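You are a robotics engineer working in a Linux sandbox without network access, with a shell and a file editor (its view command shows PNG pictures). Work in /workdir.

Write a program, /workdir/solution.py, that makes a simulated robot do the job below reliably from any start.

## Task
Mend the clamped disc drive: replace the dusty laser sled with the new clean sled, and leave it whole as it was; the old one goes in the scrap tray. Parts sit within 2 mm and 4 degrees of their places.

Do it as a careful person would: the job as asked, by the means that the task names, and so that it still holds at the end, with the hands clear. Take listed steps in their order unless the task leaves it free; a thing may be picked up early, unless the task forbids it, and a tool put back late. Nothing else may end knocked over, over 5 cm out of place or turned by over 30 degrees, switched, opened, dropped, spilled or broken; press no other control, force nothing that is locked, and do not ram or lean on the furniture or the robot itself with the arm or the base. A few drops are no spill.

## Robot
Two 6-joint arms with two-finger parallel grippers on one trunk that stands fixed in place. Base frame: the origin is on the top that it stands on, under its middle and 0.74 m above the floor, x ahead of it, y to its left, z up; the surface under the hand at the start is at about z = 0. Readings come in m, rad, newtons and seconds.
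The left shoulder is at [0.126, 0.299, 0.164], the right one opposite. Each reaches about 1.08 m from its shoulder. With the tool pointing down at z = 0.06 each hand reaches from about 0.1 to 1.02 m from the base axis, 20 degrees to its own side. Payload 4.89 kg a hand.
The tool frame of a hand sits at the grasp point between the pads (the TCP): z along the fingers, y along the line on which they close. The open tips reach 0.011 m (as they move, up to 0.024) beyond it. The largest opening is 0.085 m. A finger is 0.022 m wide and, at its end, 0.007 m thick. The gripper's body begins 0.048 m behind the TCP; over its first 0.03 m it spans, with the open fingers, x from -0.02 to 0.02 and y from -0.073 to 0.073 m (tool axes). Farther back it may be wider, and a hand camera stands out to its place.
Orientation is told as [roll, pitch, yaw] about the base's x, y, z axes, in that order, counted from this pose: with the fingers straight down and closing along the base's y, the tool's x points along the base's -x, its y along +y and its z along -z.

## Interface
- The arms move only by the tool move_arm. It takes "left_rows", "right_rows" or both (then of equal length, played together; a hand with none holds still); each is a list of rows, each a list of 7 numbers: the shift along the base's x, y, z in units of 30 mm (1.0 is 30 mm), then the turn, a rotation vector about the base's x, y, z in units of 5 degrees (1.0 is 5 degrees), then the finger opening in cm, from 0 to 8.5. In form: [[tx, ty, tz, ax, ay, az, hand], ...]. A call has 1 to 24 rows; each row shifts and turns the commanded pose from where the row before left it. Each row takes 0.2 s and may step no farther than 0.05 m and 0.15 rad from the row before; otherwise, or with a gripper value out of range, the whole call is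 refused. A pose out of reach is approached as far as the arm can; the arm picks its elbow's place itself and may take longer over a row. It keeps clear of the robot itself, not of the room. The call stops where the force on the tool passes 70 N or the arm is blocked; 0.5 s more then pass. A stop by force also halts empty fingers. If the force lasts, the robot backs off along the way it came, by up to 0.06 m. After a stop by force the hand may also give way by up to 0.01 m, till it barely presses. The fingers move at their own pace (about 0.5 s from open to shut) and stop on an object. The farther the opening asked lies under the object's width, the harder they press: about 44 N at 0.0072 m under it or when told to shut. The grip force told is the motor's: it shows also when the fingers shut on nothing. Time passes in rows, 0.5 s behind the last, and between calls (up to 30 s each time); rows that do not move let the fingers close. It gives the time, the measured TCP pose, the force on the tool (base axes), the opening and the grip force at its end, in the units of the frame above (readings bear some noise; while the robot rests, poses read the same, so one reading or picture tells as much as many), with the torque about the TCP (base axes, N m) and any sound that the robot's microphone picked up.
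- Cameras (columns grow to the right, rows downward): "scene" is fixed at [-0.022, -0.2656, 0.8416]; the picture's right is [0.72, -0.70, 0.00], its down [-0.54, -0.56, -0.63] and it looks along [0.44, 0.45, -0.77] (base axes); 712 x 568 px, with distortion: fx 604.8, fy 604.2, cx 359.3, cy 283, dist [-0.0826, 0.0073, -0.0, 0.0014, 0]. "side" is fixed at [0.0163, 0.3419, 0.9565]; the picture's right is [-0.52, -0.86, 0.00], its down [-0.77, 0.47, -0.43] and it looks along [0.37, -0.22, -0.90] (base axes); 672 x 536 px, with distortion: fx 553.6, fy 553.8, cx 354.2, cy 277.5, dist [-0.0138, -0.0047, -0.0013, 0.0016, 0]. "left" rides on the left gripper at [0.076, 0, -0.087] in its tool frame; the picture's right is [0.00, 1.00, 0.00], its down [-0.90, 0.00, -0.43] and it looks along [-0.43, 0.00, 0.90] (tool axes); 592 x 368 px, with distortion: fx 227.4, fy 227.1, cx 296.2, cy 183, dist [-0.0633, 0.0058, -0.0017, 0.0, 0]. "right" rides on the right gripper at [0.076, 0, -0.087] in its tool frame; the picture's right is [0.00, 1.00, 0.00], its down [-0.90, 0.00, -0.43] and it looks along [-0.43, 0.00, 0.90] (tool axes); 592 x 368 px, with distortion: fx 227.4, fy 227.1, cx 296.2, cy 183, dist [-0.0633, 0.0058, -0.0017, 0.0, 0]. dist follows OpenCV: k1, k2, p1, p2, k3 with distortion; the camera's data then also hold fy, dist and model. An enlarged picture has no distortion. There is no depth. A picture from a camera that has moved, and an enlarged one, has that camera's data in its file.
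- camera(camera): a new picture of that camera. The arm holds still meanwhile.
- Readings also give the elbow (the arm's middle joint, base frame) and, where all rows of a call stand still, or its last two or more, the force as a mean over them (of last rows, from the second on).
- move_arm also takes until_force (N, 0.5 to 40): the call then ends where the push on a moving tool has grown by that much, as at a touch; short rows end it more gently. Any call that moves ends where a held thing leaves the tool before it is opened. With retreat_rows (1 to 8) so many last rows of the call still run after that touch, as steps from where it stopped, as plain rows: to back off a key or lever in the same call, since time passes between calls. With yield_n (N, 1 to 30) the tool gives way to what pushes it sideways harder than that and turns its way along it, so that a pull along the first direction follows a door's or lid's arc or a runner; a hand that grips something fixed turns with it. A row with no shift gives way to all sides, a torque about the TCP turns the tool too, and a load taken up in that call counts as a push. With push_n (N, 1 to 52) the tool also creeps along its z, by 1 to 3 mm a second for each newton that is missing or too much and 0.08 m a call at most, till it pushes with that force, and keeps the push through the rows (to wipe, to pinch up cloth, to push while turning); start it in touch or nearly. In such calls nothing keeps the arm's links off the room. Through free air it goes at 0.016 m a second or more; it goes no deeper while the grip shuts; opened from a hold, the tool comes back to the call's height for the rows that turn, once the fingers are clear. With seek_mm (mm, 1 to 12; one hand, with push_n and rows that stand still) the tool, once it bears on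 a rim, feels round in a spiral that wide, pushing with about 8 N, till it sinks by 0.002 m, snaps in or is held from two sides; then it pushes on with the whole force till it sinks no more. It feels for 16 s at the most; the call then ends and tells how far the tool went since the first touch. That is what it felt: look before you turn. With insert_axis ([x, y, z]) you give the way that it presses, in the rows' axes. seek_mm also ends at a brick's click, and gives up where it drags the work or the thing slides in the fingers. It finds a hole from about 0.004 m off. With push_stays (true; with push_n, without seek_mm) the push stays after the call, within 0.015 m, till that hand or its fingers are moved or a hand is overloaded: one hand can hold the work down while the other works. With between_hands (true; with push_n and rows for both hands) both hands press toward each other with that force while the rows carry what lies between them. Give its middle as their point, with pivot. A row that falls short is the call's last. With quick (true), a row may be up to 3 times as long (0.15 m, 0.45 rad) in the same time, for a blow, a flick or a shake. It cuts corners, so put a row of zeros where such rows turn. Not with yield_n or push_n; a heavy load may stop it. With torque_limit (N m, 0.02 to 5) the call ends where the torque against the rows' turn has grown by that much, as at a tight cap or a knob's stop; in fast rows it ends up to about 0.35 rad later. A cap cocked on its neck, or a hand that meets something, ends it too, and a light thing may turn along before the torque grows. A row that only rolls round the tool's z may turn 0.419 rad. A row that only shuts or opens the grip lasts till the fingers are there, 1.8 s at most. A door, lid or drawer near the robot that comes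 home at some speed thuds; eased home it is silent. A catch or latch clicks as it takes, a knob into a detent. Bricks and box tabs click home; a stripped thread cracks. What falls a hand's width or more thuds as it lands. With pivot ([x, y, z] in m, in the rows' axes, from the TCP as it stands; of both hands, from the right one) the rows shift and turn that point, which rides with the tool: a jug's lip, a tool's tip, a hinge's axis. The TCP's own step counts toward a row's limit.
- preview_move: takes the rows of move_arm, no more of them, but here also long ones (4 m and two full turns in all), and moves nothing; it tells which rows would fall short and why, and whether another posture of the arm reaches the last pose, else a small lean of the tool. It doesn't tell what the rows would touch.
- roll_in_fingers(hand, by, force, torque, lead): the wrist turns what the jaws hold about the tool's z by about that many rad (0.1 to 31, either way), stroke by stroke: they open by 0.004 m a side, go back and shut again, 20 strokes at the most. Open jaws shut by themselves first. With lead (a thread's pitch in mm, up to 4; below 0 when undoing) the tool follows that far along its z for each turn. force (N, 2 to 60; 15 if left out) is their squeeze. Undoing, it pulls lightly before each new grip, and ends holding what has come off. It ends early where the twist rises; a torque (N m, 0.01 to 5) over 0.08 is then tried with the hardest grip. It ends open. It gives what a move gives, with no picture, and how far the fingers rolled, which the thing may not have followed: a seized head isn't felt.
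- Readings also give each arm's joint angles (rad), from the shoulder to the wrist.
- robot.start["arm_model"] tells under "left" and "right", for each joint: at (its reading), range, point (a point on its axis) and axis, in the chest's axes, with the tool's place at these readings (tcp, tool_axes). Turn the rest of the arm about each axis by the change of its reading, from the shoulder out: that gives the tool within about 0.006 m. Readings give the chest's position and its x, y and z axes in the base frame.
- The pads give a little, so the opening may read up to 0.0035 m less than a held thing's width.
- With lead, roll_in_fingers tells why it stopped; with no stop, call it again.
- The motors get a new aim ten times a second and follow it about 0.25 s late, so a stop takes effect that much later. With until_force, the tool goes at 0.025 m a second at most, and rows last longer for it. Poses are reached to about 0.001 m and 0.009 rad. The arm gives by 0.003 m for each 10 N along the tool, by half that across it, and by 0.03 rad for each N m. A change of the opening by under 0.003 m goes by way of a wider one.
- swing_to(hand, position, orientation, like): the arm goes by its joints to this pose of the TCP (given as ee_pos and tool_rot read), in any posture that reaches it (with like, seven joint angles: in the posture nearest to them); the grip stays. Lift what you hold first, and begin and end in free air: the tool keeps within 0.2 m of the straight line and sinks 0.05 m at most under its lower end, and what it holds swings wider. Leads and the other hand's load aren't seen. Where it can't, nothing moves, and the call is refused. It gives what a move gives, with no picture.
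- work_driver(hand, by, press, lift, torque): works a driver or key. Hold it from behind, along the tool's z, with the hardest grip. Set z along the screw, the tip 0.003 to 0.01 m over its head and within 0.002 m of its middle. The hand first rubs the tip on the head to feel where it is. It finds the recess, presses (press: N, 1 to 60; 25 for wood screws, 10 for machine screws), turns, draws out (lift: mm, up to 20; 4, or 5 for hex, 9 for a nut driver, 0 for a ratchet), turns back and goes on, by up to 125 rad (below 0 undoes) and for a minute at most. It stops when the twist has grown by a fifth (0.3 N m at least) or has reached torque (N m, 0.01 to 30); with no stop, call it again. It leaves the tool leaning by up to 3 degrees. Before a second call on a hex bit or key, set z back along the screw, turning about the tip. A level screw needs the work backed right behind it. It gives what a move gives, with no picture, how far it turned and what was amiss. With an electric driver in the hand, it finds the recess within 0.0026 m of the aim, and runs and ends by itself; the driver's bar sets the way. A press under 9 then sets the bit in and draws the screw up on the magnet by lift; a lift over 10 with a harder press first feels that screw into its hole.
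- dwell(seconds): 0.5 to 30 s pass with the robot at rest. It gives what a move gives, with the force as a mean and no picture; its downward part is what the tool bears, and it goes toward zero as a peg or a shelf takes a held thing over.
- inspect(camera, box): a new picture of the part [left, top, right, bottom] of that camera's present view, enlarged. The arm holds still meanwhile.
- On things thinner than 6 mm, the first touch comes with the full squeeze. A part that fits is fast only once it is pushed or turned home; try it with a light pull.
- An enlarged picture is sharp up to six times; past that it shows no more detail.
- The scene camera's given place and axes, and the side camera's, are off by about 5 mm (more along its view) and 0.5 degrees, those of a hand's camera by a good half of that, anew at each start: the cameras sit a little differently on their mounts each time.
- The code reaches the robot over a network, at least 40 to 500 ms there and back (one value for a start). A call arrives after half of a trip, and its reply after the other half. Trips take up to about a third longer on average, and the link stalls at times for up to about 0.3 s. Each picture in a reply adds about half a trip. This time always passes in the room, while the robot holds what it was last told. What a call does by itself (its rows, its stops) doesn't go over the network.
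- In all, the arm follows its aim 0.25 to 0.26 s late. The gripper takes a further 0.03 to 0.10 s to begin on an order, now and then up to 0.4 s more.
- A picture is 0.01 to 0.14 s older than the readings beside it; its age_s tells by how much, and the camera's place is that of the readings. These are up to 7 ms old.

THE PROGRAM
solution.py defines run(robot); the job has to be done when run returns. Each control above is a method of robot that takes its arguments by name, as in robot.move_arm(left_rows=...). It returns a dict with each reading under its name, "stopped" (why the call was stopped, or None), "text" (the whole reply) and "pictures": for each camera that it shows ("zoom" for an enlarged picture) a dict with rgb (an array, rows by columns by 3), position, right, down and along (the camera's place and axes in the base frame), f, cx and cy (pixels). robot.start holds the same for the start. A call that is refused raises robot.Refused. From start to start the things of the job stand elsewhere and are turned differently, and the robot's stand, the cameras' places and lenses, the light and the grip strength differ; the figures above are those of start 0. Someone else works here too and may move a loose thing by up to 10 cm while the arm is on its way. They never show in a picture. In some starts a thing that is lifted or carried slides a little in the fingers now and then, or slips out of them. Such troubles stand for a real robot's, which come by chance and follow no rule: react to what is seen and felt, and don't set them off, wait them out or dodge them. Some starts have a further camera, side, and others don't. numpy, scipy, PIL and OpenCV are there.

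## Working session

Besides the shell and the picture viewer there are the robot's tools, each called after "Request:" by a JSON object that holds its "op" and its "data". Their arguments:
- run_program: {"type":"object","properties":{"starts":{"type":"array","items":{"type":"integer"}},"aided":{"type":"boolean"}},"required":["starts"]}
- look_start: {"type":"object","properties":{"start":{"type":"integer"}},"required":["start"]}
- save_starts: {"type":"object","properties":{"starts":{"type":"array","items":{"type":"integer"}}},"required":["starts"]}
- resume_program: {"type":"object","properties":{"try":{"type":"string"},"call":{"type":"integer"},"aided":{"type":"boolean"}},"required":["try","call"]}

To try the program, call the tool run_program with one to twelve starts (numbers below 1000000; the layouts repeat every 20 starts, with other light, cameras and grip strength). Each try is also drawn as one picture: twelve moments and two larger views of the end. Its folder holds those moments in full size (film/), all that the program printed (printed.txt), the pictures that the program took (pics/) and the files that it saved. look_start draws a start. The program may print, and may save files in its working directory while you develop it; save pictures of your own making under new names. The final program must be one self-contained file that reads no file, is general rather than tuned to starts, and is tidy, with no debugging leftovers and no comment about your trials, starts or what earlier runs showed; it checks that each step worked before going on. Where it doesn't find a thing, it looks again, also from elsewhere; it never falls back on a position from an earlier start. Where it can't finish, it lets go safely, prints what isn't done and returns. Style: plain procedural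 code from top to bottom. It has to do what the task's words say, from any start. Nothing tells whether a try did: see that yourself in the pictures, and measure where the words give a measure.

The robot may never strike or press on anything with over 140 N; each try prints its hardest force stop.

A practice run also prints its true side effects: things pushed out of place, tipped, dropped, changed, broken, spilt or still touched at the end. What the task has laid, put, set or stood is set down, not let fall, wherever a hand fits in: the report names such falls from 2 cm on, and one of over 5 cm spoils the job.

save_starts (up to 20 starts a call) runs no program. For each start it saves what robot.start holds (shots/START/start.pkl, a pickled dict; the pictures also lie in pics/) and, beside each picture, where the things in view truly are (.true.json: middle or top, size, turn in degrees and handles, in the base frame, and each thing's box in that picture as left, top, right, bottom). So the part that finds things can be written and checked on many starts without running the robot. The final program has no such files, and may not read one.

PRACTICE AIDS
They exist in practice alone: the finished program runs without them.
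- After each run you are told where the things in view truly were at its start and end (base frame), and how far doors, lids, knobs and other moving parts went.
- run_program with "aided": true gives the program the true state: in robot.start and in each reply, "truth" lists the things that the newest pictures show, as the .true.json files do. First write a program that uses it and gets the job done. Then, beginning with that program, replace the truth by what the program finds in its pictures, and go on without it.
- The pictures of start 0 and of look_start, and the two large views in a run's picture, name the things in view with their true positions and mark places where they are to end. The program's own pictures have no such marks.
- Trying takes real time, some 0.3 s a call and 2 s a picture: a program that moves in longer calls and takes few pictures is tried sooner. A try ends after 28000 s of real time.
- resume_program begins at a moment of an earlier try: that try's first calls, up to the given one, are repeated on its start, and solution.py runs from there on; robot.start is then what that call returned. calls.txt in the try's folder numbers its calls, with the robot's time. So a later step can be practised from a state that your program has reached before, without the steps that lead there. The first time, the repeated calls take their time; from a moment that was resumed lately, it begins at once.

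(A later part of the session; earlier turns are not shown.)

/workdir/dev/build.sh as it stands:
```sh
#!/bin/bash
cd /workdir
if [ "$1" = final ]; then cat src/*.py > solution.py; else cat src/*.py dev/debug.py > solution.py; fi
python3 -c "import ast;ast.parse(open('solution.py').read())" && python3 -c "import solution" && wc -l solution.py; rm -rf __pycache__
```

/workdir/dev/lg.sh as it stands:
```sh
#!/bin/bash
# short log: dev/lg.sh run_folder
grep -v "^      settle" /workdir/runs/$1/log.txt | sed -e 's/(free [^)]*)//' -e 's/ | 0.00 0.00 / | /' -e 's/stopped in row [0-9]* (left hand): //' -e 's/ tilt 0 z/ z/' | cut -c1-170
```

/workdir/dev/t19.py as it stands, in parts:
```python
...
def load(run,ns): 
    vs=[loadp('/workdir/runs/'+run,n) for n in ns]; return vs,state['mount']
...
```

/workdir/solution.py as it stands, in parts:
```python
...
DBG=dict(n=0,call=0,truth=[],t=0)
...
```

```bash
cd /workdir; dev/lg.sh 034_start5315 | grep -v -E "^      q" | sed -n '/PLAN lid/,$p' | cut -c1-180 | head -60
```

```text
PLAN lid t 115.1 #103 pv 2 hand 358.40 171.81 62.51 | 89.84 ->  0.00 0.00 89.81 3/22 to 419.06 -180.43 17.07 | 0.00 0.00 -0.19
    #113 [0.3585, 0.1725, 0.0606] F [0.1, -0.3, 1.2] gap 0.0223 [] TOUCH
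    #119 [0.3587, 0.1722, 0.0625] F [-0.2, -0.3, -0.8] gap 0.0027 ['heard: pop'] 
  picked p40 gap 0.0027 lacking 0.0 q 0.99
  in hand p41 change -0.12 -1.32 -0.34 | -0.26 -0.02 -0.23 q 1.00 1.00 0.43 0.30 
  in hand p42 change -0.01 0.02 -0.05 | -0.04 0.03 0.02 q 1.00 1.00 0.22 0.44 
    #143 [0.4224, -0.1792, 0.045] F [-0.2, 0.1, 0.6] gap 0.0027 [] TOUCH
  set down True miss -0.34 -0.06 0.19 | -0.24 0.12 0.28
  measure lid p44 418.06 -179.73 16.93 | 0.14  q 0.99 1.00 J0.86 J0.86 
  measure deck plate p46 334.26 172.10 32.00 | -0.53  q 1.00 1.00 J1.00 J1.00 
PLAN deck plate t 177.7 #158 pv 2 hand 334.26 172.10 47.20 | -0.53 ->  0.00 0.00 -0.31 52/64 to 464.54 334.65 18.00 | 0.00 0.00 -0.31
    #168 [0.3343, 0.1719, 0.0431] F [0.0, -0.1, 0.0] gap 0.0641 [] TOUCH
  picked p47 gap 0.0518 lacking 0.0 q 1.00
    #175 [0.3785, 0.227, 0.0736] F [-0.3, -0.1, -1.4] gap 0.0431 [] the held thing left the tool; the commanded pose is now the measu
deck plate: it slipped out of the fingers
  measure deck plate p49 367.71 208.53 37.46 | -2.11 -0.58 -0.42  q 0.84 1.00 J0.82 
PLAN deck plate t 205.1 #184 pv 2 hand 367.48 191.44 47.79 | -0.58 -3.89 89.62 ->  0.00 -6.00 89.69 76/84 to 464.54 334.65 18.00 | -0.31
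    #192 [0.368, 0.1918, 0.0434] F [-0.3, 0.6, 0.6] gap 0.0845 [] TOUCH
  picked p50 gap 0.0759 lacking 0.0 q 0.78
  in hand p51 change -0.35 -1.14 -0.00 | 1.32 1.31 -0.29 q 0.73 0.25 0.22 0.00 
  in hand p52 change -0.01 -0.08 0.05 | -0.46 0.00 0.31 q 0.99 0.26 0.45 0.00 
    #215 [0.4644, 0.3188, 0.028] F [0.2, -0.7, -0.5] gap 0.0759 [] TOUCH
  set down True miss -0.24 0.26 0.15 | 0.13 -0.29 0.00
  measure deck plate p54 463.73 335.37 17.68 | -0.32  q 1.00 1.00 J0.95 J0.98 
  measure dusty sled p56 317.97 172.02 29.52 | -0.11  q 1.00 1.00 J0.78 J0.78 
  measure scrap tray p58 319.26 344.86 23.92 | -0.19  q 1.00 1.00 1.00 J1.00 J1.00 
PLAN dusty sled t 262.4 #234 pv 2 hand 317.97 172.02 47.62 | -0.11 ->  0.00 0.00 0.00 42/54 to 319.26 344.86 8.72 | 0.00 0.00 0.00
    #244 [0.3181, 0.1713, 0.0455] F [-0.5, 0.0, 0.3] gap 0.0541 [] TOUCH
  picked p59 gap 0.042 lacking -0.6 q 1.00
  in hand p60 change -0.18 0.34 0.75 | 0.98 -0.00 -0.29 q 1.00 1.00 0.18 0.24 
  in hand p61 change 0.01 -0.00 -0.01 | -0.02 -0.00 -0.04 q 1.00 1.00 0.17 0.22 
    #263 [0.3198, 0.3445, 0.0266] F [0.4, -0.6, -0.6] gap 0.042 [] TOUCH
  set down True miss -0.23 0.43 0.03 | 0.16 -0.01 -0.32
  measure dusty sled p63 318.57 345.09 8.90 | -0.16  q 1.00 1.00 J1.00 J1.00 
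  measure scrap tray p65 318.97 344.74 23.85 | -0.15  q 1.00 1.00 1.00 J1.00 J1.00 
  measure clean sled p67 298.99 -140.65 17.30 | -0.20  q 1.00 1.00 J1.00 J1.00 
PLAN clean sled t 316.0 #282 pv 2 hand 298.99 -140.65 35.40 | -0.20 ->  0.00 0.00 -0.14 42/54 to 318.34 172.04 29.71 | 0.00 0.00 -0.14
  picked p68 gap 0.0421 lacking 0.0 q 1.00
  in hand p69 change -0.27 0.32 0.38 | -0.71 -0.54 -0.13 q 1.00 1.00 0.21 0.12 
  in hand p70 change 0.03 0.00 -0.02 | 0.02 0.00 -0.03 q 0.99 0.99 0.29 0.28 
    #316 [0.3186, 0.172, 0.0483] F [0.3, -0.2, 0.5] gap 0.0421 [] TOUCH
  set down True miss 0.23 -0.19 0.96 | -0.29 0.10 -0.20
  measure clean sled p72 318.71 171.40 29.65 | -0.33  q 1.00 1.00 J1.00 J1.00 
The clean sled sits 0.7 mm and 0.2 degrees from its place.
  measure deck plate p74 463.70 335.43 17.46 | -0.32  q 1.00 1.00 J0.94 J0.97 
PLAN deck plate t 370.7 #334 pv 2 hand 463.70 335.43 32.66 | -0.32 ->  0.00 0.00 -0.14 52/64 to 334.34 172.00 31.81 | 0.00 0.00 -0.14
  picked p75 gap 0.0517 lacking 0.0 q 1.00
  in hand p76 change 0.07 0.40 -0.53 | -0.42 -0.41 -0.41 q 1.00 1.00 0.43 0.40 
  in hand p77 change 0.01 0.02 -0.02 | -0.07 0.03 0.01 q 1.00 1.00 0.36 0.39 
    #372 [0.3347, 0.1717, 0.0474] F [-0.4, -0.6, 1.8] gap 0.0517 [] TOUCH
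  set down True miss 0.32 0.18 -0.16 | -0.26 0.02 0.14
  measure deck plate p79 334.47 171.72 31.79 | 0.00  q 1.00 1.00 J1.00 J1.00 
  window p80 True 0.16 -0.36 0.00 | -0.22 q 1.00 
The deck plate sits 0.3 mm and 0.1 degrees from its place.
  measure lid p82 418.29 -179.84 16.88 | 0.16  q 0.98 1.00 J0.99 J0.99 
PLAN lid t 429.0 #389 pv 2 hand 421.79 -179.83 44.24 | -89.84 ->  0.00 0.00 -90.14 3/22 to 354.84 171.95 34.91 | 0.00 0.00 -0.14
  picked p83 gap 0.0028 lacking 0.0 q 0.92
  in hand p84 change 0.31 0.43 0.04 | -0.16 -0.05 -0.22 q 0.98 0.98 0.55 0.30 
  in hand p85 change 0.02 -0.04 0.03 | -0.20 0.03 0.06 q 0.98 0.54 0.25 0.21 
    #433 [0.3585, 0.1713, 0.0639] F [1.2, 2.6, 0.2] gap 0.0028 [] TOUCH
```

View /workdir/runs/034_start5315/film.png

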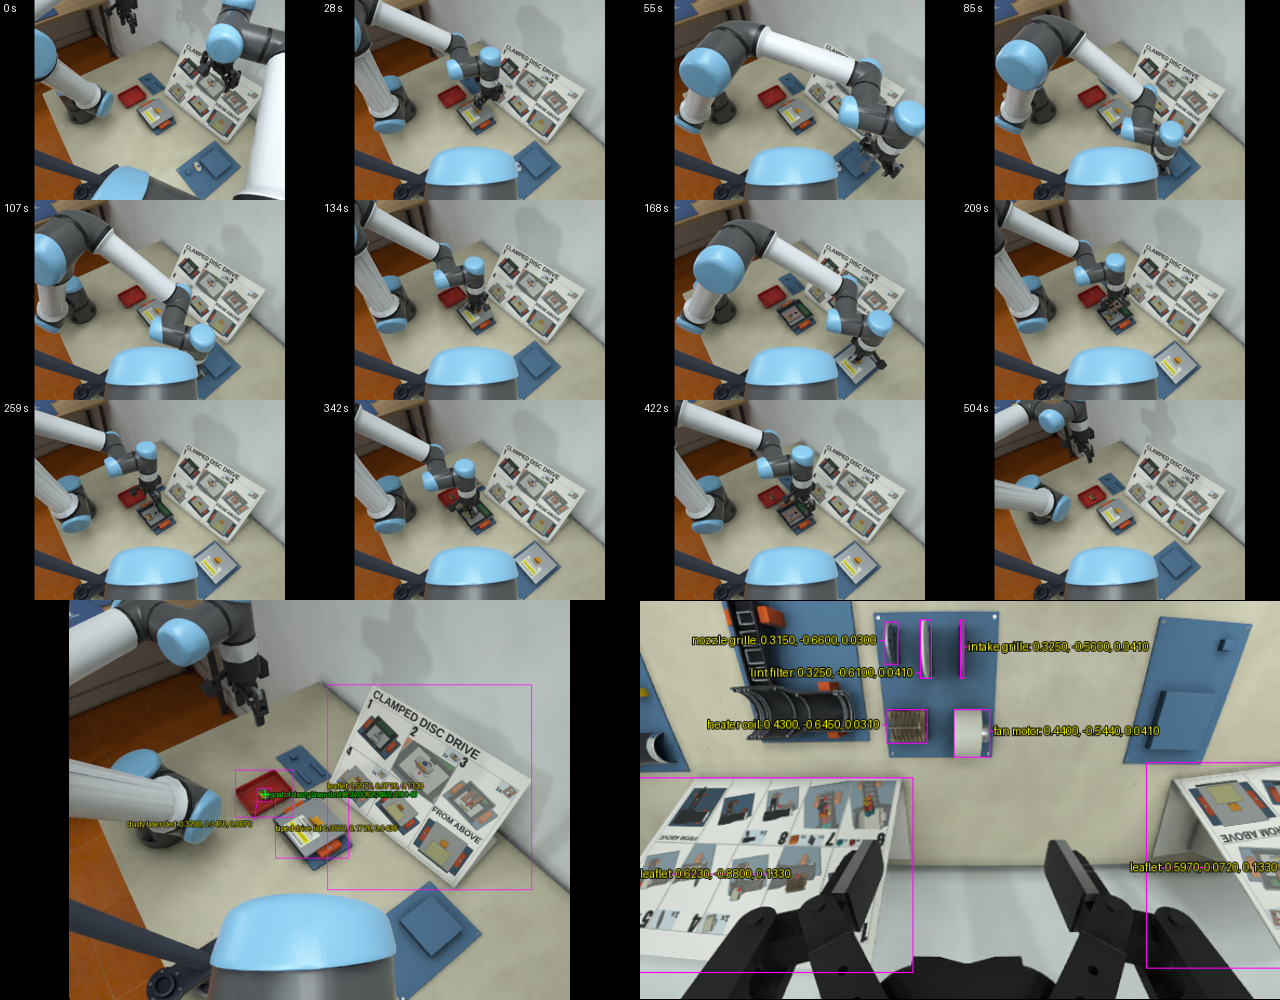

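```bash
cd /workdir && ls runs/034_start5315 | grep -v pkl; ls runs/034_start5315/film; sed -n '195,222p' runs/034_start5315/calls.txt | cut -c1-150; python3 - <<'E'
import json,glob
f=sorted(glob.glob('/workdir/shots/15/**/*.true.json',recursive=True))
print(f)
for t in json.load(open(f[0])) if f else []:
    print(t if isinstance(t,str) or t.get('name')=='leaflet' else '')
E
```

```text
calls.txt
film
film.png
log.txt
pics
printed.txt
solution.py
00_0s.png
01_28s.png
02_55s.png
03_85s.png
04_107s.png
05_134s.png
06_168s.png
07_209s.png
08_259s.png
09_342s.png
10_422s.png
11_504s.png
195 221.5 s move_arm
196 223.1 s move_arm
197 224.3 s move_arm
198 226.5 s move_arm
199 227.5 s move_arm
200 227.6 s inspect
201 230.4 s move_arm
202 230.5 s inspect
203 232.4 s move_arm
204 233.3 s move_arm
205 234.3 s move_arm
206 235.3 s move_arm
207 236.3 s move_arm
208 237.3 s move_arm
209 238.4 s move_arm
210 239.3 s move_arm
211 240.5 s move_arm
212 241.5 s move_arm
213 242.5 s move_arm
214 243.5 s move_arm
215 244.5 s move_arm
216 245.5 s move_arm
217 246.7 s move_arm
218 247.7 s move_arm
219 249.1 s move_arm
220 250.3 s move_arm
221 253.6 s move_arm
222 253.7 s inspect
['/workdir/shots/15/pics/000_left.true.json', '/workdir/shots/15/pics/000_right.true.json', '/workdir/shots/15/pics/000_scene.true.json', '/workdir/shots/15/pics/000_side.true.json']
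time_s
things
```

```bash
cd /workdir && python3 - <<'E'
import json,glob,numpy as np,cv2
for s in range(20):
    for f in glob.glob('/workdir/shots/%d/pics/000_scene.true.json'%s):
        T=json.load(open(f))['things']
        d=[t for t in T if t['name']=='taped drive lid']
        for t in T:
            if t['name']=='leaflet' and t.get('centre',t.get('middle'))[1]>-0.3:
                if s==15: print(t)
                c=t.get('centre',t.get('middle')); print(s,c,t.get('yaw'),t.get('size'), d and d[0].get('centre'))
ims=[cv2.imread(f) for f in sorted(glob.glob('runs/034_start5315/film/*.png'))]
print(ims[0].shape)
h,w=ims[0].shape[:2]
# shift of the leaflet's title in each moment, against the last one
box=(slice(int(.22*h),int(.50*h)),slice(int(.72*w),int(.93*w)))
g=[np.float32(cv2.cvtColor(i,cv2.COLOR_BGR2GRAY))[box] for i in ims]
for k,x in enumerate(g): print(k,np.round(cv2.phaseCorrelate(g[-1],x)[0],2),round(cv2.phaseCorrelate(g[-1],x)[1],2))
E
```

```text
0 [0.615, 0.044, 0.133] -91.0 [0.42, 0.193, 0.265] [0.356, 0.172, 0.043]
1 [0.616, 0.116, 0.133] -87.0 [0.42, 0.193, 0.265] [0.356, 0.222, 0.043]
2 [0.624, 0.122, 0.133] -91.0 [0.42, 0.193, 0.265] [0.356, 0.222, 0.043]
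3 [0.622, 0.128, 0.133] -92.0 [0.42, 0.193, 0.265] [0.356, 0.222, 0.043]
4 [0.624, 0.127, 0.133] -91.0 [0.42, 0.193, 0.265] [0.356, 0.222, 0.043]
5 [0.625, 0.215, 0.133] -90.0 [0.42, 0.193, 0.265] [0.356, 0.322, 0.043]
6 [0.61, 0.103, 0.133] -88.0 [0.42, 0.193, 0.265] [0.356, 0.222, 0.043]
7 [0.605, 0.122, 0.133] -84.0 [0.42, 0.193, 0.265] [0.356, 0.222, 0.043]
8 [0.558, 0.246, 0.133] -84.0 [0.42, 0.193, 0.265] [0.306, 0.372, 0.043]
9 [0.603, 0.057, 0.133] -85.0 [0.42, 0.193, 0.265] [0.356, 0.222, 0.043]
10 [0.599, 0.042, 0.133] -83.0 [0.42, 0.193, 0.265] [0.356, 0.172, 0.043]
11 [0.608, 0.024, 0.133] -87.0 [0.42, 0.193, 0.265] [0.356, 0.222, 0.043]
12 [0.606, 0.103, 0.133] -85.0 [0.42, 0.193, 0.265] [0.356, 0.222, 0.043]
13 [0.622, 0.112, 0.133] -88.0 [0.42, 0.193, 0.265] [0.356, 0.222, 0.043]
14 [0.59, 0.181, 0.133] -81.0 [0.42, 0.193, 0.265] [0.356, 0.322, 0.043]
{'name': 'leaflet', 'centre': [0.596, 0.074, 0.133], 'size': [0.42, 0.193, 0.265], 'yaw': -82.0, 'tilt': 0, 'foot_top_z': [0.0, 0.265], 'box': [435, 243, 730, 583]}
15 [0.596, 0.074, 0.133] -82.0 [0.42, 0.193, 0.265] [0.356, 0.172, 0.043]
16 [0.614, 0.22, 0.133] -90.0 [0.42, 0.193, 0.265] [0.356, 0.322, 0.043]
17 [0.621, 0.066, 0.133] -88.0 [0.42, 0.193, 0.265] [0.356, 0.222, 0.043]
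18 [0.623, 0.126, 0.133] -89.0 [0.42, 0.193, 0.265] [0.356, 0.222, 0.043]
19 [0.6, 0.169, 0.133] -85.0 [0.42, 0.193, 0.265] [0.356, 0.272, 0.043]
(400, 640, 3)
0 [0.27 0.01] 0.46
1 [-0.06 -0.28] 1.0
2 [ 0.39 -0.15] 0.71
3 [-0.05 -0.28] 1.0
4 [-0.05 -0.28] 1.0
5 [-0.07 -0.28] 1.0
6 [-0.05 -0.29] 1.0
7 [-0.08 -0.29] 1.0
8 [0.55 0.01] 0.99
9 [0.55 0.01] 0.99
10 [ 0.55 -0.  ] 0.99
11 [0.5 0. ] 1.0
```

```bash
cd /workdir && dev/build.sh final && awk 'length>120{print FILENAME": "FNR}' solution.py; python3 -m pyflakes solution.py 2>&1 | head; python3 - <<'E'
import ast,re
s=open('/workdir/solution.py').read(); t=ast.parse(s)
names=[n.name for n in t.body if isinstance(n,(ast.FunctionDef,ast.ClassDef))]
for n in t.body:
    if isinstance(n,ast.Assign):
        names+=[x.id for tg in n.targets for x in ast.walk(tg) if isinstance(x,ast.Name)]
    if isinstance(n,(ast.Import,ast.ImportFrom)): names+=[a.asname or a.name for a in n.names]
print('unused',[n for n in set(names) if len(re.findall(r'\b%s\b'%n,s))<2])
print('no docstring',[n.name for n in t.body if isinstance(n,ast.FunctionDef) and not ast.get_docstring(n)])
print(re.findall(r'.*(?:open\(|pickle|truth|debug|TODO|DBG|trial run|layout).*',s))
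E
cp solution.py /tmp/final_a.py; md5sum solution.py; find runs -name '*.pkl' -delete
```

```text
1141 solution.py
python3.13: No module named pyflakes
unused []
no docstring []
[]
6accdedef934e79a8cc711b7da92e9c1  solution.py
```

Request:
{"op": "run_program", "data": {"starts": [6000,6021,6042,6063,6084,6105,6126,6147,6168,6189,6210,6231]}}

```text
start 6000: the program ran to its end; ended at 484 s after 440 calls; force stops 0; side effects: none; picture: runs/035_start6000/film.png
truly, at the start (base frame, m): clean sled middle [0.347, -0.157, 0.006], turned -115.0 degrees; taped drive lid middle [0.356, 0.172, 0.043], turned -90.0 degrees; drv scrap top [0.32, 0.345, 0.004], turned -90.0 degrees; leaflet middle [0.615, 0.044, 0.133], turned -91.0 degrees; scrap tray middle [0.32, 0.345, 0.013], turned -90.0 degrees
truly, at the end (base frame, m): clean sled middle [0.319, 0.171, 0.028], turned -90.0 degrees; deck plate middle [0.335, 0.172, 0.029], turned -89.0 degrees; taped drive lid middle [0.356, 0.172, 0.043], turned -90.0 degrees; dusty laser sled middle [0.32, 0.345, 0.007], turned -90.0 degrees; drv scrap top [0.32, 0.345, 0.004], turned -90.0 degrees; scrap tray middle [0.32, 0.345, 0.013], turned -90.0 degrees; fan motor middle [0.44, -0.544, 0.041], turned -90.0 degrees; heater coil middle [0.43, -0.645, 0.031], turned -90.0 degrees; intake grille middle [0.325, -0.56, 0.041], turned -90.0 degrees; lint filter middle [0.325, -0.61, 0.041], turned -90.0 degrees; nozzle grille middle [0.315, -0.66, 0.03], turned -90.0 degrees; leaflet middle [0.623, -0.88, 0.133], turned -90.0 degrees
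lid: it slipped out of the fingers
The clean sled sits 0.7 mm and 0.3 degrees from its place.
The deck plate sits 0.7 mm and 0.3 degrees from its place.
The lid sits 0.6 mm and 0.1 degrees from its place.
The drive is mended, and the dusty sled lies in the scrap tray.

start 6021: the program ran to its end; ended at 457 s after 413 calls; force stops 0; side effects: none; picture: runs/035_start6021/film.png
truly, at the start (base frame, m): clean sled middle [0.301, -0.122, 0.006], turned -91.0 degrees; taped drive lid middle [0.356, 0.222, 0.043], turned -90.0 degrees; drv scrap top [0.32, 0.395, 0.004], turned -90.0 degrees; leaflet middle [0.616, 0.116, 0.133], turned -87.0 degrees; scrap tray middle [0.32, 0.395, 0.013], turned -90.0 degrees
truly, at the end (base frame, m): clean sled middle [0.319, 0.222, 0.028], turned -90.0 degrees; taped drive lid middle [0.356, 0.222, 0.043], turned -90.0 degrees; dusty laser sled middle [0.32, 0.395, 0.007], turned -90.0 degrees; drv scrap top [0.32, 0.395, 0.004], turned -90.0 degrees; scrap tray middle [0.32, 0.395, 0.013], turned -90.0 degrees; fan motor middle [0.44, -0.494, 0.041], turned -90.0 degrees; heater coil middle [0.43, -0.595, 0.031], turned -90.0 degrees; lint filter middle [0.325, -0.56, 0.041], turned -90.0 degrees; intake grille middle [0.325, -0.51, 0.041], turned -90.0 degrees; nozzle grille middle [0.315, -0.61, 0.03], turned -90.0 degrees; leaflet middle [0.624, -0.83, 0.133], turned -90.0 degrees
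The clean sled sits 0.8 mm and 0.2 degrees from its place.
The deck plate sits 0.4 mm and 0.0 degrees from its place.
The lid sits 0.3 mm and 0.0 degrees from its place.
The drive is mended, and the dusty sled lies in the scrap tray.

start 6042: the program ran to its end; ended at 438 s after 368 calls; force stops 0; side effects: none; picture: runs/035_start6042/film.png
truly, at the start (base frame, m): clean sled middle [0.337, -0.106, 0.006], turned -92.0 degrees; taped drive lid middle [0.356, 0.222, 0.043], turned -90.0 degrees; drv scrap top [0.32, 0.395, 0.004], turned -90.0 degrees; leaflet middle [0.624, 0.122, 0.133], turned -91.0 degrees; scrap tray middle [0.32, 0.395, 0.013], turned -90.0 degrees
truly, at the end (base frame, m): clean sled middle [0.319, 0.222, 0.028], turned -90.0 degrees; deck plate middle [0.335, 0.222, 0.029], turned -90.0 degrees; taped drive lid middle [0.356, 0.222, 0.043], turned -90.0 degrees; dusty laser sled middle [0.318, 0.396, 0.007], turned -95.0 degrees; drv scrap top [0.32, 0.395, 0.004], turned -90.0 degrees; scrap tray middle [0.32, 0.395, 0.013], turned -90.0 degrees; fan motor middle [0.44, -0.494, 0.041], turned -90.0 degrees; heater coil middle [0.43, -0.595, 0.031], turned -90.0 degrees; lint filter middle [0.325, -0.56, 0.041], turned -90.0 degrees; intake grille middle [0.325, -0.51, 0.041], turned -90.0 degrees; nozzle grille middle [0.315, -0.61, 0.03], turned -90.0 degrees; leaflet middle [0.624, -0.83, 0.133], turned -90.0 degrees
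dusty sled: it slipped out of the fingers
The clean sled sits 0.7 mm and 0.1 degrees from its place.
The deck plate sits 0.4 mm and 0.1 degrees from its place.
The lid sits 0.4 mm and 0.1 degrees from its place.
The drive is mended, and the dusty sled lies in the scrap tray.

start 6063: the program ran to its end; ended at 619 s after 493 calls; force stops 0; side effects: none; picture: runs/035_start6063/film.png
truly, at the start (base frame, m): clean sled middle [0.337, -0.107, 0.006], turned -107.0 degrees; taped drive lid middle [0.356, 0.222, 0.043], turned -90.0 degrees; drv scrap top [0.32, 0.395, 0.004], turned -90.0 degrees; leaflet middle [0.622, 0.128, 0.133], turned -92.0 degrees; scrap tray middle [0.32, 0.395, 0.013], turned -90.0 degrees
truly, at the end (base frame, m): clean sled middle [0.319, 0.222, 0.028], turned -90.0 degrees; taped drive lid middle [0.356, 0.222, 0.043], turned -90.0 degrees; dusty laser sled middle [0.32, 0.395, 0.007], turned -90.0 degrees; drv scrap top [0.32, 0.395, 0.004], turned -90.0 degrees; scrap tray middle [0.32, 0.395, 0.013], turned -90.0 degrees; fan motor middle [0.44, -0.494, 0.041], turned -90.0 degrees; heater coil middle [0.43, -0.595, 0.031], turned -90.0 degrees; lint filter middle [0.325, -0.56, 0.041], turned -90.0 degrees; intake grille middle [0.325, -0.51, 0.041], turned -90.0 degrees; nozzle grille middle [0.315, -0.61, 0.03], turned -90.0 degrees; leaflet middle [0.623, -0.83, 0.133], turned -90.0 degrees; leaflet middle [0.622, 0.128, 0.133], turned -92.0 degrees
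The clean sled sits 0.5 mm and 0.0 degrees from its place.
The deck plate sits 0.6 mm and 0.2 degrees from its place.
The lid sits 0.3 mm and 0.0 degrees from its place.
The drive is mended, and the dusty sled lies in the scrap tray.

start 6084: the program ran to its end; ended at 487 s after 415 calls; force stops 0; side effects: none; picture: runs/035_start6084/film.png
truly, at the start (base frame, m): clean sled middle [0.299, -0.097, 0.016], turned -92.0 degrees; taped drive lid middle [0.356, 0.222, 0.043], turned -90.0 degrees; drv scrap top [0.32, 0.395, 0.004], turned -90.0 degrees; leaflet middle [0.624, 0.127, 0.133], turned -91.0 degrees; scrap tray middle [0.32, 0.395, 0.013], turned -90.0 degrees
truly, at the end (base frame, m): clean sled middle [0.319, 0.222, 0.028], turned -90.0 degrees; taped drive lid middle [0.356, 0.222, 0.043], turned -90.0 degrees; dusty laser sled middle [0.32, 0.395, 0.007], turned -90.0 degrees; drv scrap top [0.321, 0.396, 0.004], turned -90.0 degrees; scrap tray middle [0.321, 0.396, 0.013], turned -90.0 degrees; fan motor middle [0.44, -0.494, 0.041], turned -90.0 degrees; heater coil middle [0.43, -0.595, 0.031], turned -90.0 degrees; lint filter middle [0.325, -0.56, 0.041], turned -90.0 degrees; intake grille middle [0.325, -0.51, 0.041], turned -90.0 degrees; nozzle grille middle [0.315, -0.61, 0.03], turned -90.0 degrees; leaflet middle [0.623, -0.83, 0.133], turned -90.0 degrees; leaflet middle [0.624, 0.127, 0.133], turned -91.0 degrees
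The clean sled sits 0.9 mm and 0.0 degrees from its place.
The deck plate sits 0.7 mm and 0.0 degrees from its place.
The lid sits 0.4 mm and 0.1 degrees from its place.
The drive is mended, and the dusty sled lies in the scrap tray.

start 6105: the program ran to its end; ended at 404 s after 360 calls; force stops 0; side effects: none; picture: runs/035_start6105/film.png
truly, at the start (base frame, m): clean sled middle [0.316, -0.042, 0.006], turned -70.0 degrees; taped drive lid middle [0.356, 0.322, 0.043], turned -90.0 degrees; drv scrap top [0.32, 0.495, 0.004], turned -90.0 degrees; leaflet middle [0.625, 0.215, 0.133], turned -90.0 degrees; scrap tray middle [0.32, 0.495, 0.013], turned -90.0 degrees
truly, at the end (base frame, m): clean sled middle [0.319, 0.322, 0.028], turned -90.0 degrees; taped drive lid middle [0.356, 0.322, 0.043], turned -90.0 degrees; dusty laser sled middle [0.319, 0.495, 0.007], turned -90.0 degrees; drv scrap top [0.32, 0.495, 0.004], turned -90.0 degrees; scrap tray middle [0.32, 0.495, 0.013], turned -90.0 degrees; heater coil middle [0.43, -0.495, 0.031], turned -90.0 degrees; fan motor middle [0.44, -0.394, 0.041], turned -90.0 degrees; lint filter middle [0.325, -0.46, 0.041], turned -90.0 degrees; nozzle grille middle [0.315, -0.51, 0.03], turned -90.0 degrees; leaflet middle [0.624, -0.73, 0.133], turned -90.0 degrees; intake grille middle [0.325, -0.41, 0.041], turned -90.0 degrees
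The clean sled sits 0.2 mm and 0.3 degrees from its place.
The deck plate sits 0.6 mm and 0.2 degrees from its place.
The lid sits 0.3 mm and 0.0 degrees from its place.
The drive is mended, and the dusty sled lies in the scrap tray.

start 6126: the program ran to its end; ended at 420 s after 365 calls; force stops 0; side effects: none; picture: runs/035_start6126/film.png
truly, at the start (base frame, m): clean sled middle [0.3, -0.09, 0.016], turned -90.0 degrees; taped drive lid middle [0.356, 0.222, 0.043], turned -90.0 degrees; drv scrap top [0.32, 0.395, 0.004], turned -90.0 degrees; leaflet middle [0.61, 0.103, 0.133], turned -88.0 degrees
truly, at the end (base frame, m): clean sled middle [0.319, 0.222, 0.028], turned -90.0 degrees; taped drive lid middle [0.356, 0.222, 0.043], turned -90.0 degrees; dusty laser sled middle [0.32, 0.395, 0.007], turned -90.0 degrees; drv scrap top [0.32, 0.395, 0.004], turned -90.0 degrees; scrap tray middle [0.32, 0.395, 0.013], turned -90.0 degrees; fan motor middle [0.44, -0.494, 0.041], turned -90.0 degrees; heater coil middle [0.43, -0.595, 0.031], turned -90.0 degrees; lint filter middle [0.325, -0.56, 0.041], turned -90.0 degrees; intake grille middle [0.325, -0.51, 0.041], turned -90.0 degrees; nozzle grille middle [0.315, -0.61, 0.03], turned -90.0 degrees; leaflet middle [0.623, -0.83, 0.133], turned -90.0 degrees
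The clean sled sits 0.2 mm and 0.2 degrees from its place.
The deck plate sits 0.5 mm and 0.4 degrees from its place.
The lid sits 0.3 mm and 0.0 degrees from its place.
The drive is mended, and the dusty sled lies in the scrap tray.

start 6147: the program ran to its end; ended at 591 s after 421 calls; force stops 0; side effects: none; picture: runs/035_start6147/film.png
truly, at the start (base frame, m): clean sled middle [0.318, -0.136, 0.006], turned -115.0 degrees; taped drive lid middle [0.356, 0.222, 0.043], turned -90.0 degrees; drv scrap top [0.32, 0.395, 0.004], turned -90.0 degrees; leaflet middle [0.605, 0.122, 0.133], turned -84.0 degrees; scrap tray middle [0.32, 0.395, 0.013], turned -90.0 degrees
truly, at the end (base frame, m): clean sled middle [0.319, 0.223, 0.028], turned -90.0 degrees; taped drive lid middle [0.356, 0.222, 0.043], turned -90.0 degrees; dusty laser sled middle [0.321, 0.395, 0.007], turned -90.0 degrees; drv scrap top [0.32, 0.395, 0.004], turned -90.0 degrees; scrap tray middle [0.32, 0.395, 0.013], turned -90.0 degrees; fan motor middle [0.44, -0.494, 0.041], turned -90.0 degrees; heater coil middle [0.43, -0.595, 0.031], turned -90.0 degrees; lint filter middle [0.325, -0.56, 0.041], turned -90.0 degrees; intake grille middle [0.325, -0.51, 0.041], turned -90.0 degrees; nozzle grille middle [0.315, -0.61, 0.03], turned -90.0 degrees; leaflet middle [0.623, -0.83, 0.133], turned -90.0 degrees; leaflet middle [0.605, 0.122, 0.133], turned -84.0 degrees
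The clean sled sits 1.1 mm and 0.4 degrees from its place.
The deck plate sits 0.3 mm and 0.1 degrees from its place.
The lid sits 0.3 mm and 0.3 degrees from its place.
The drive is mended, and the dusty sled lies in the scrap tray.

start 6168: the program ran to its end; ended at 463 s after 451 calls; force stops 0; side effects: none; picture: runs/035_start6168/film.png
truly, at the start (base frame, m): clean sled middle [0.25, 0.06, 0.016], turned -90.0 degrees; taped drive lid middle [0.306, 0.372, 0.043], turned -90.0 degrees; drv scrap top [0.303, 0.198, 0.004], turned 67.0 degrees; leaflet middle [0.558, 0.246, 0.133], turned -84.0 degrees; scrap tray middle [0.303, 0.198, 0.013], turned 67.0 degrees
truly, at the end (base frame, m): clean sled middle [0.269, 0.372, 0.028], turned -90.0 degrees; taped drive lid middle [0.306, 0.372, 0.043], turned -90.0 degrees; dusty laser sled middle [0.302, 0.198, 0.007], turned -90.0 degrees; drv scrap top [0.303, 0.198, 0.004], turned 67.0 degrees; scrap tray middle [0.303, 0.198, 0.013], turned 67.0 degrees; leaflet middle [0.558, 0.246, 0.133], turned -84.0 degrees; leaflet middle [0.573, -0.68, 0.133], turned -90.0 degrees; heater coil middle [0.38, -0.445, 0.031], turned -90.0 degrees; fan motor middle [0.39, -0.344, 0.041], turned -90.0 degrees; nozzle grille middle [0.265, -0.46, 0.03], turned -90.0 degrees; lint filter middle [0.275, -0.41, 0.041], turned -90.0 degrees; intake grille middle [0.275, -0.36, 0.041], turned -90.0 degrees
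The clean sled sits 0.7 mm and 0.1 degrees from its place.
The deck plate sits 0.6 mm and 0.5 degrees from its place.
The lid sits 0.3 mm and 0.0 degrees from its place.
The drive is mended, and the dusty sled lies in the scrap tray.

start 6189: the program ran to its end; ended at 479 s after 433 calls; force stops 0; side effects: none; picture: runs/035_start6189/film.png
truly, at the start (base frame, m): clean sled middle [0.342, -0.141, 0.006], turned -80.0 degrees; taped drive lid middle [0.356, 0.222, 0.043], turned -90.0 degrees; drv scrap top [0.32, 0.395, 0.004], turned -90.0 degrees; leaflet middle [0.603, 0.057, 0.133], turned -85.0 degrees; scrap tray middle [0.32, 0.395, 0.013], turned -90.0 degrees
truly, at the end (base frame, m): clean sled middle [0.319, 0.221, 0.028], turned -90.0 degrees; taped drive lid middle [0.356, 0.222, 0.043], turned -90.0 degrees; dusty laser sled middle [0.32, 0.394, 0.007], turned -89.0 degrees; drv scrap top [0.32, 0.395, 0.004], turned -90.0 degrees; scrap tray middle [0.32, 0.395, 0.013], turned -90.0 degrees; fan motor middle [0.44, -0.494, 0.041], turned -90.0 degrees; heater coil middle [0.43, -0.595, 0.031], turned -90.0 degrees; lint filter middle [0.325, -0.56, 0.041], turned -90.0 degrees; intake grille middle [0.325, -0.51, 0.041], turned -90.0 degrees; nozzle grille middle [0.315, -0.61, 0.03], turned -90.0 degrees; leaflet middle [0.623, -0.83, 0.133], turned -90.0 degrees
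The clean sled sits 0.6 mm and 0.3 degrees from its place.
The deck plate sits 0.4 mm and 0.2 degrees from its place.
The lid sits 0.1 mm and 0.1 degrees from its place.
The drive is mended, and the dusty sled lies in the scrap tray.

start 6210: the program ran to its end; ended at 492 s after 451 calls; force stops 0; side effects: none; picture: runs/035_start6210/film.png
truly, at the start (base frame, m): clean sled middle [0.356, -0.18, 0.006], turned -87.0 degrees; taped drive lid middle [0.356, 0.172, 0.043], turned -90.0 degrees; drv scrap top [0.32, 0.345, 0.004], turned -90.0 degrees; leaflet middle [0.599, 0.042, 0.133], turned -83.0 degrees; scrap tray middle [0.32, 0.345, 0.013], turned -90.0 degrees
truly, at the end (base frame, m): clean sled middle [0.319, 0.172, 0.028], turned -90.0 degrees; taped drive lid middle [0.356, 0.172, 0.043], turned -90.0 degrees; dusty laser sled middle [0.321, 0.345, 0.007], turned -90.0 degrees; drv scrap top [0.32, 0.345, 0.004], turned -90.0 degrees; scrap tray middle [0.32, 0.345, 0.013], turned -90.0 degrees; fan motor middle [0.44, -0.544, 0.041], turned -90.0 degrees; heater coil middle [0.43, -0.645, 0.031], turned -90.0 degrees; intake grille middle [0.325, -0.56, 0.041], turned -90.0 degrees; lint filter middle [0.325, -0.61, 0.041], turned -90.0 degrees; nozzle grille middle [0.315, -0.66, 0.03], turned -90.0 degrees; leaflet middle [0.623, -0.88, 0.133], turned -90.0 degrees
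The clean sled sits 1.1 mm and 0.2 degrees from its place.
The deck plate sits 0.6 mm and 0.0 degrees from its place.
The lid sits 0.4 mm and 0.1 degrees from its place.
The drive is mended, and the dusty sled lies in the scrap tray.

start 6231: the program ran to its end; ended at 649 s after 465 calls; force stops 0; side effects: none; picture: runs/035_start6231/film.png
truly, at the start (base frame, m): clean sled middle [0.341, -0.119, 0.006], turned -120.0 degrees; taped drive lid middle [0.356, 0.222, 0.043], turned -90.0 degrees; drv scrap top [0.32, 0.395, 0.004], turned -90.0 degrees; leaflet middle [0.608, 0.024, 0.133], turned -87.0 degrees; scrap tray middle [0.32, 0.395, 0.013], turned -90.0 degrees
truly, at the end (base frame, m): clean sled middle [0.319, 0.221, 0.028], turned -90.0 degrees; taped drive lid middle [0.356, 0.222, 0.043], turned -90.0 degrees; dusty laser sled middle [0.319, 0.394, 0.007], turned -180.0 degrees; drv scrap top [0.32, 0.394, 0.004], turned -90.0 degrees; scrap tray middle [0.32, 0.394, 0.013], turned -90.0 degrees; fan motor middle [0.44, -0.494, 0.041], turned -90.0 degrees; heater coil middle [0.43, -0.595, 0.031], turned -90.0 degrees; lint filter middle [0.325, -0.56, 0.041], turned -90.0 degrees; intake grille middle [0.325, -0.51, 0.041], turned -90.0 degrees; nozzle grille middle [0.315, -0.61, 0.03], turned -90.0 degrees; leaflet middle [0.623, -0.83, 0.133], turned -90.0 degrees
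The clean sled sits 0.8 mm and 0.0 degrees from its place.
The deck plate sits 0.3 mm and 0.1 degrees from its place.
The lid sits 0.1 mm and 0.0 degrees from its place.
The drive is mended, and the dusty sled lies in the scrap tray.
```

```bash
cd /workdir && md5sum solution.py /tmp/final_a.py
```

```text
6accdedef934e79a8cc711b7da92e9c1  solution.py
6accdedef934e79a8cc711b7da92e9c1  /tmp/final_a.py
```

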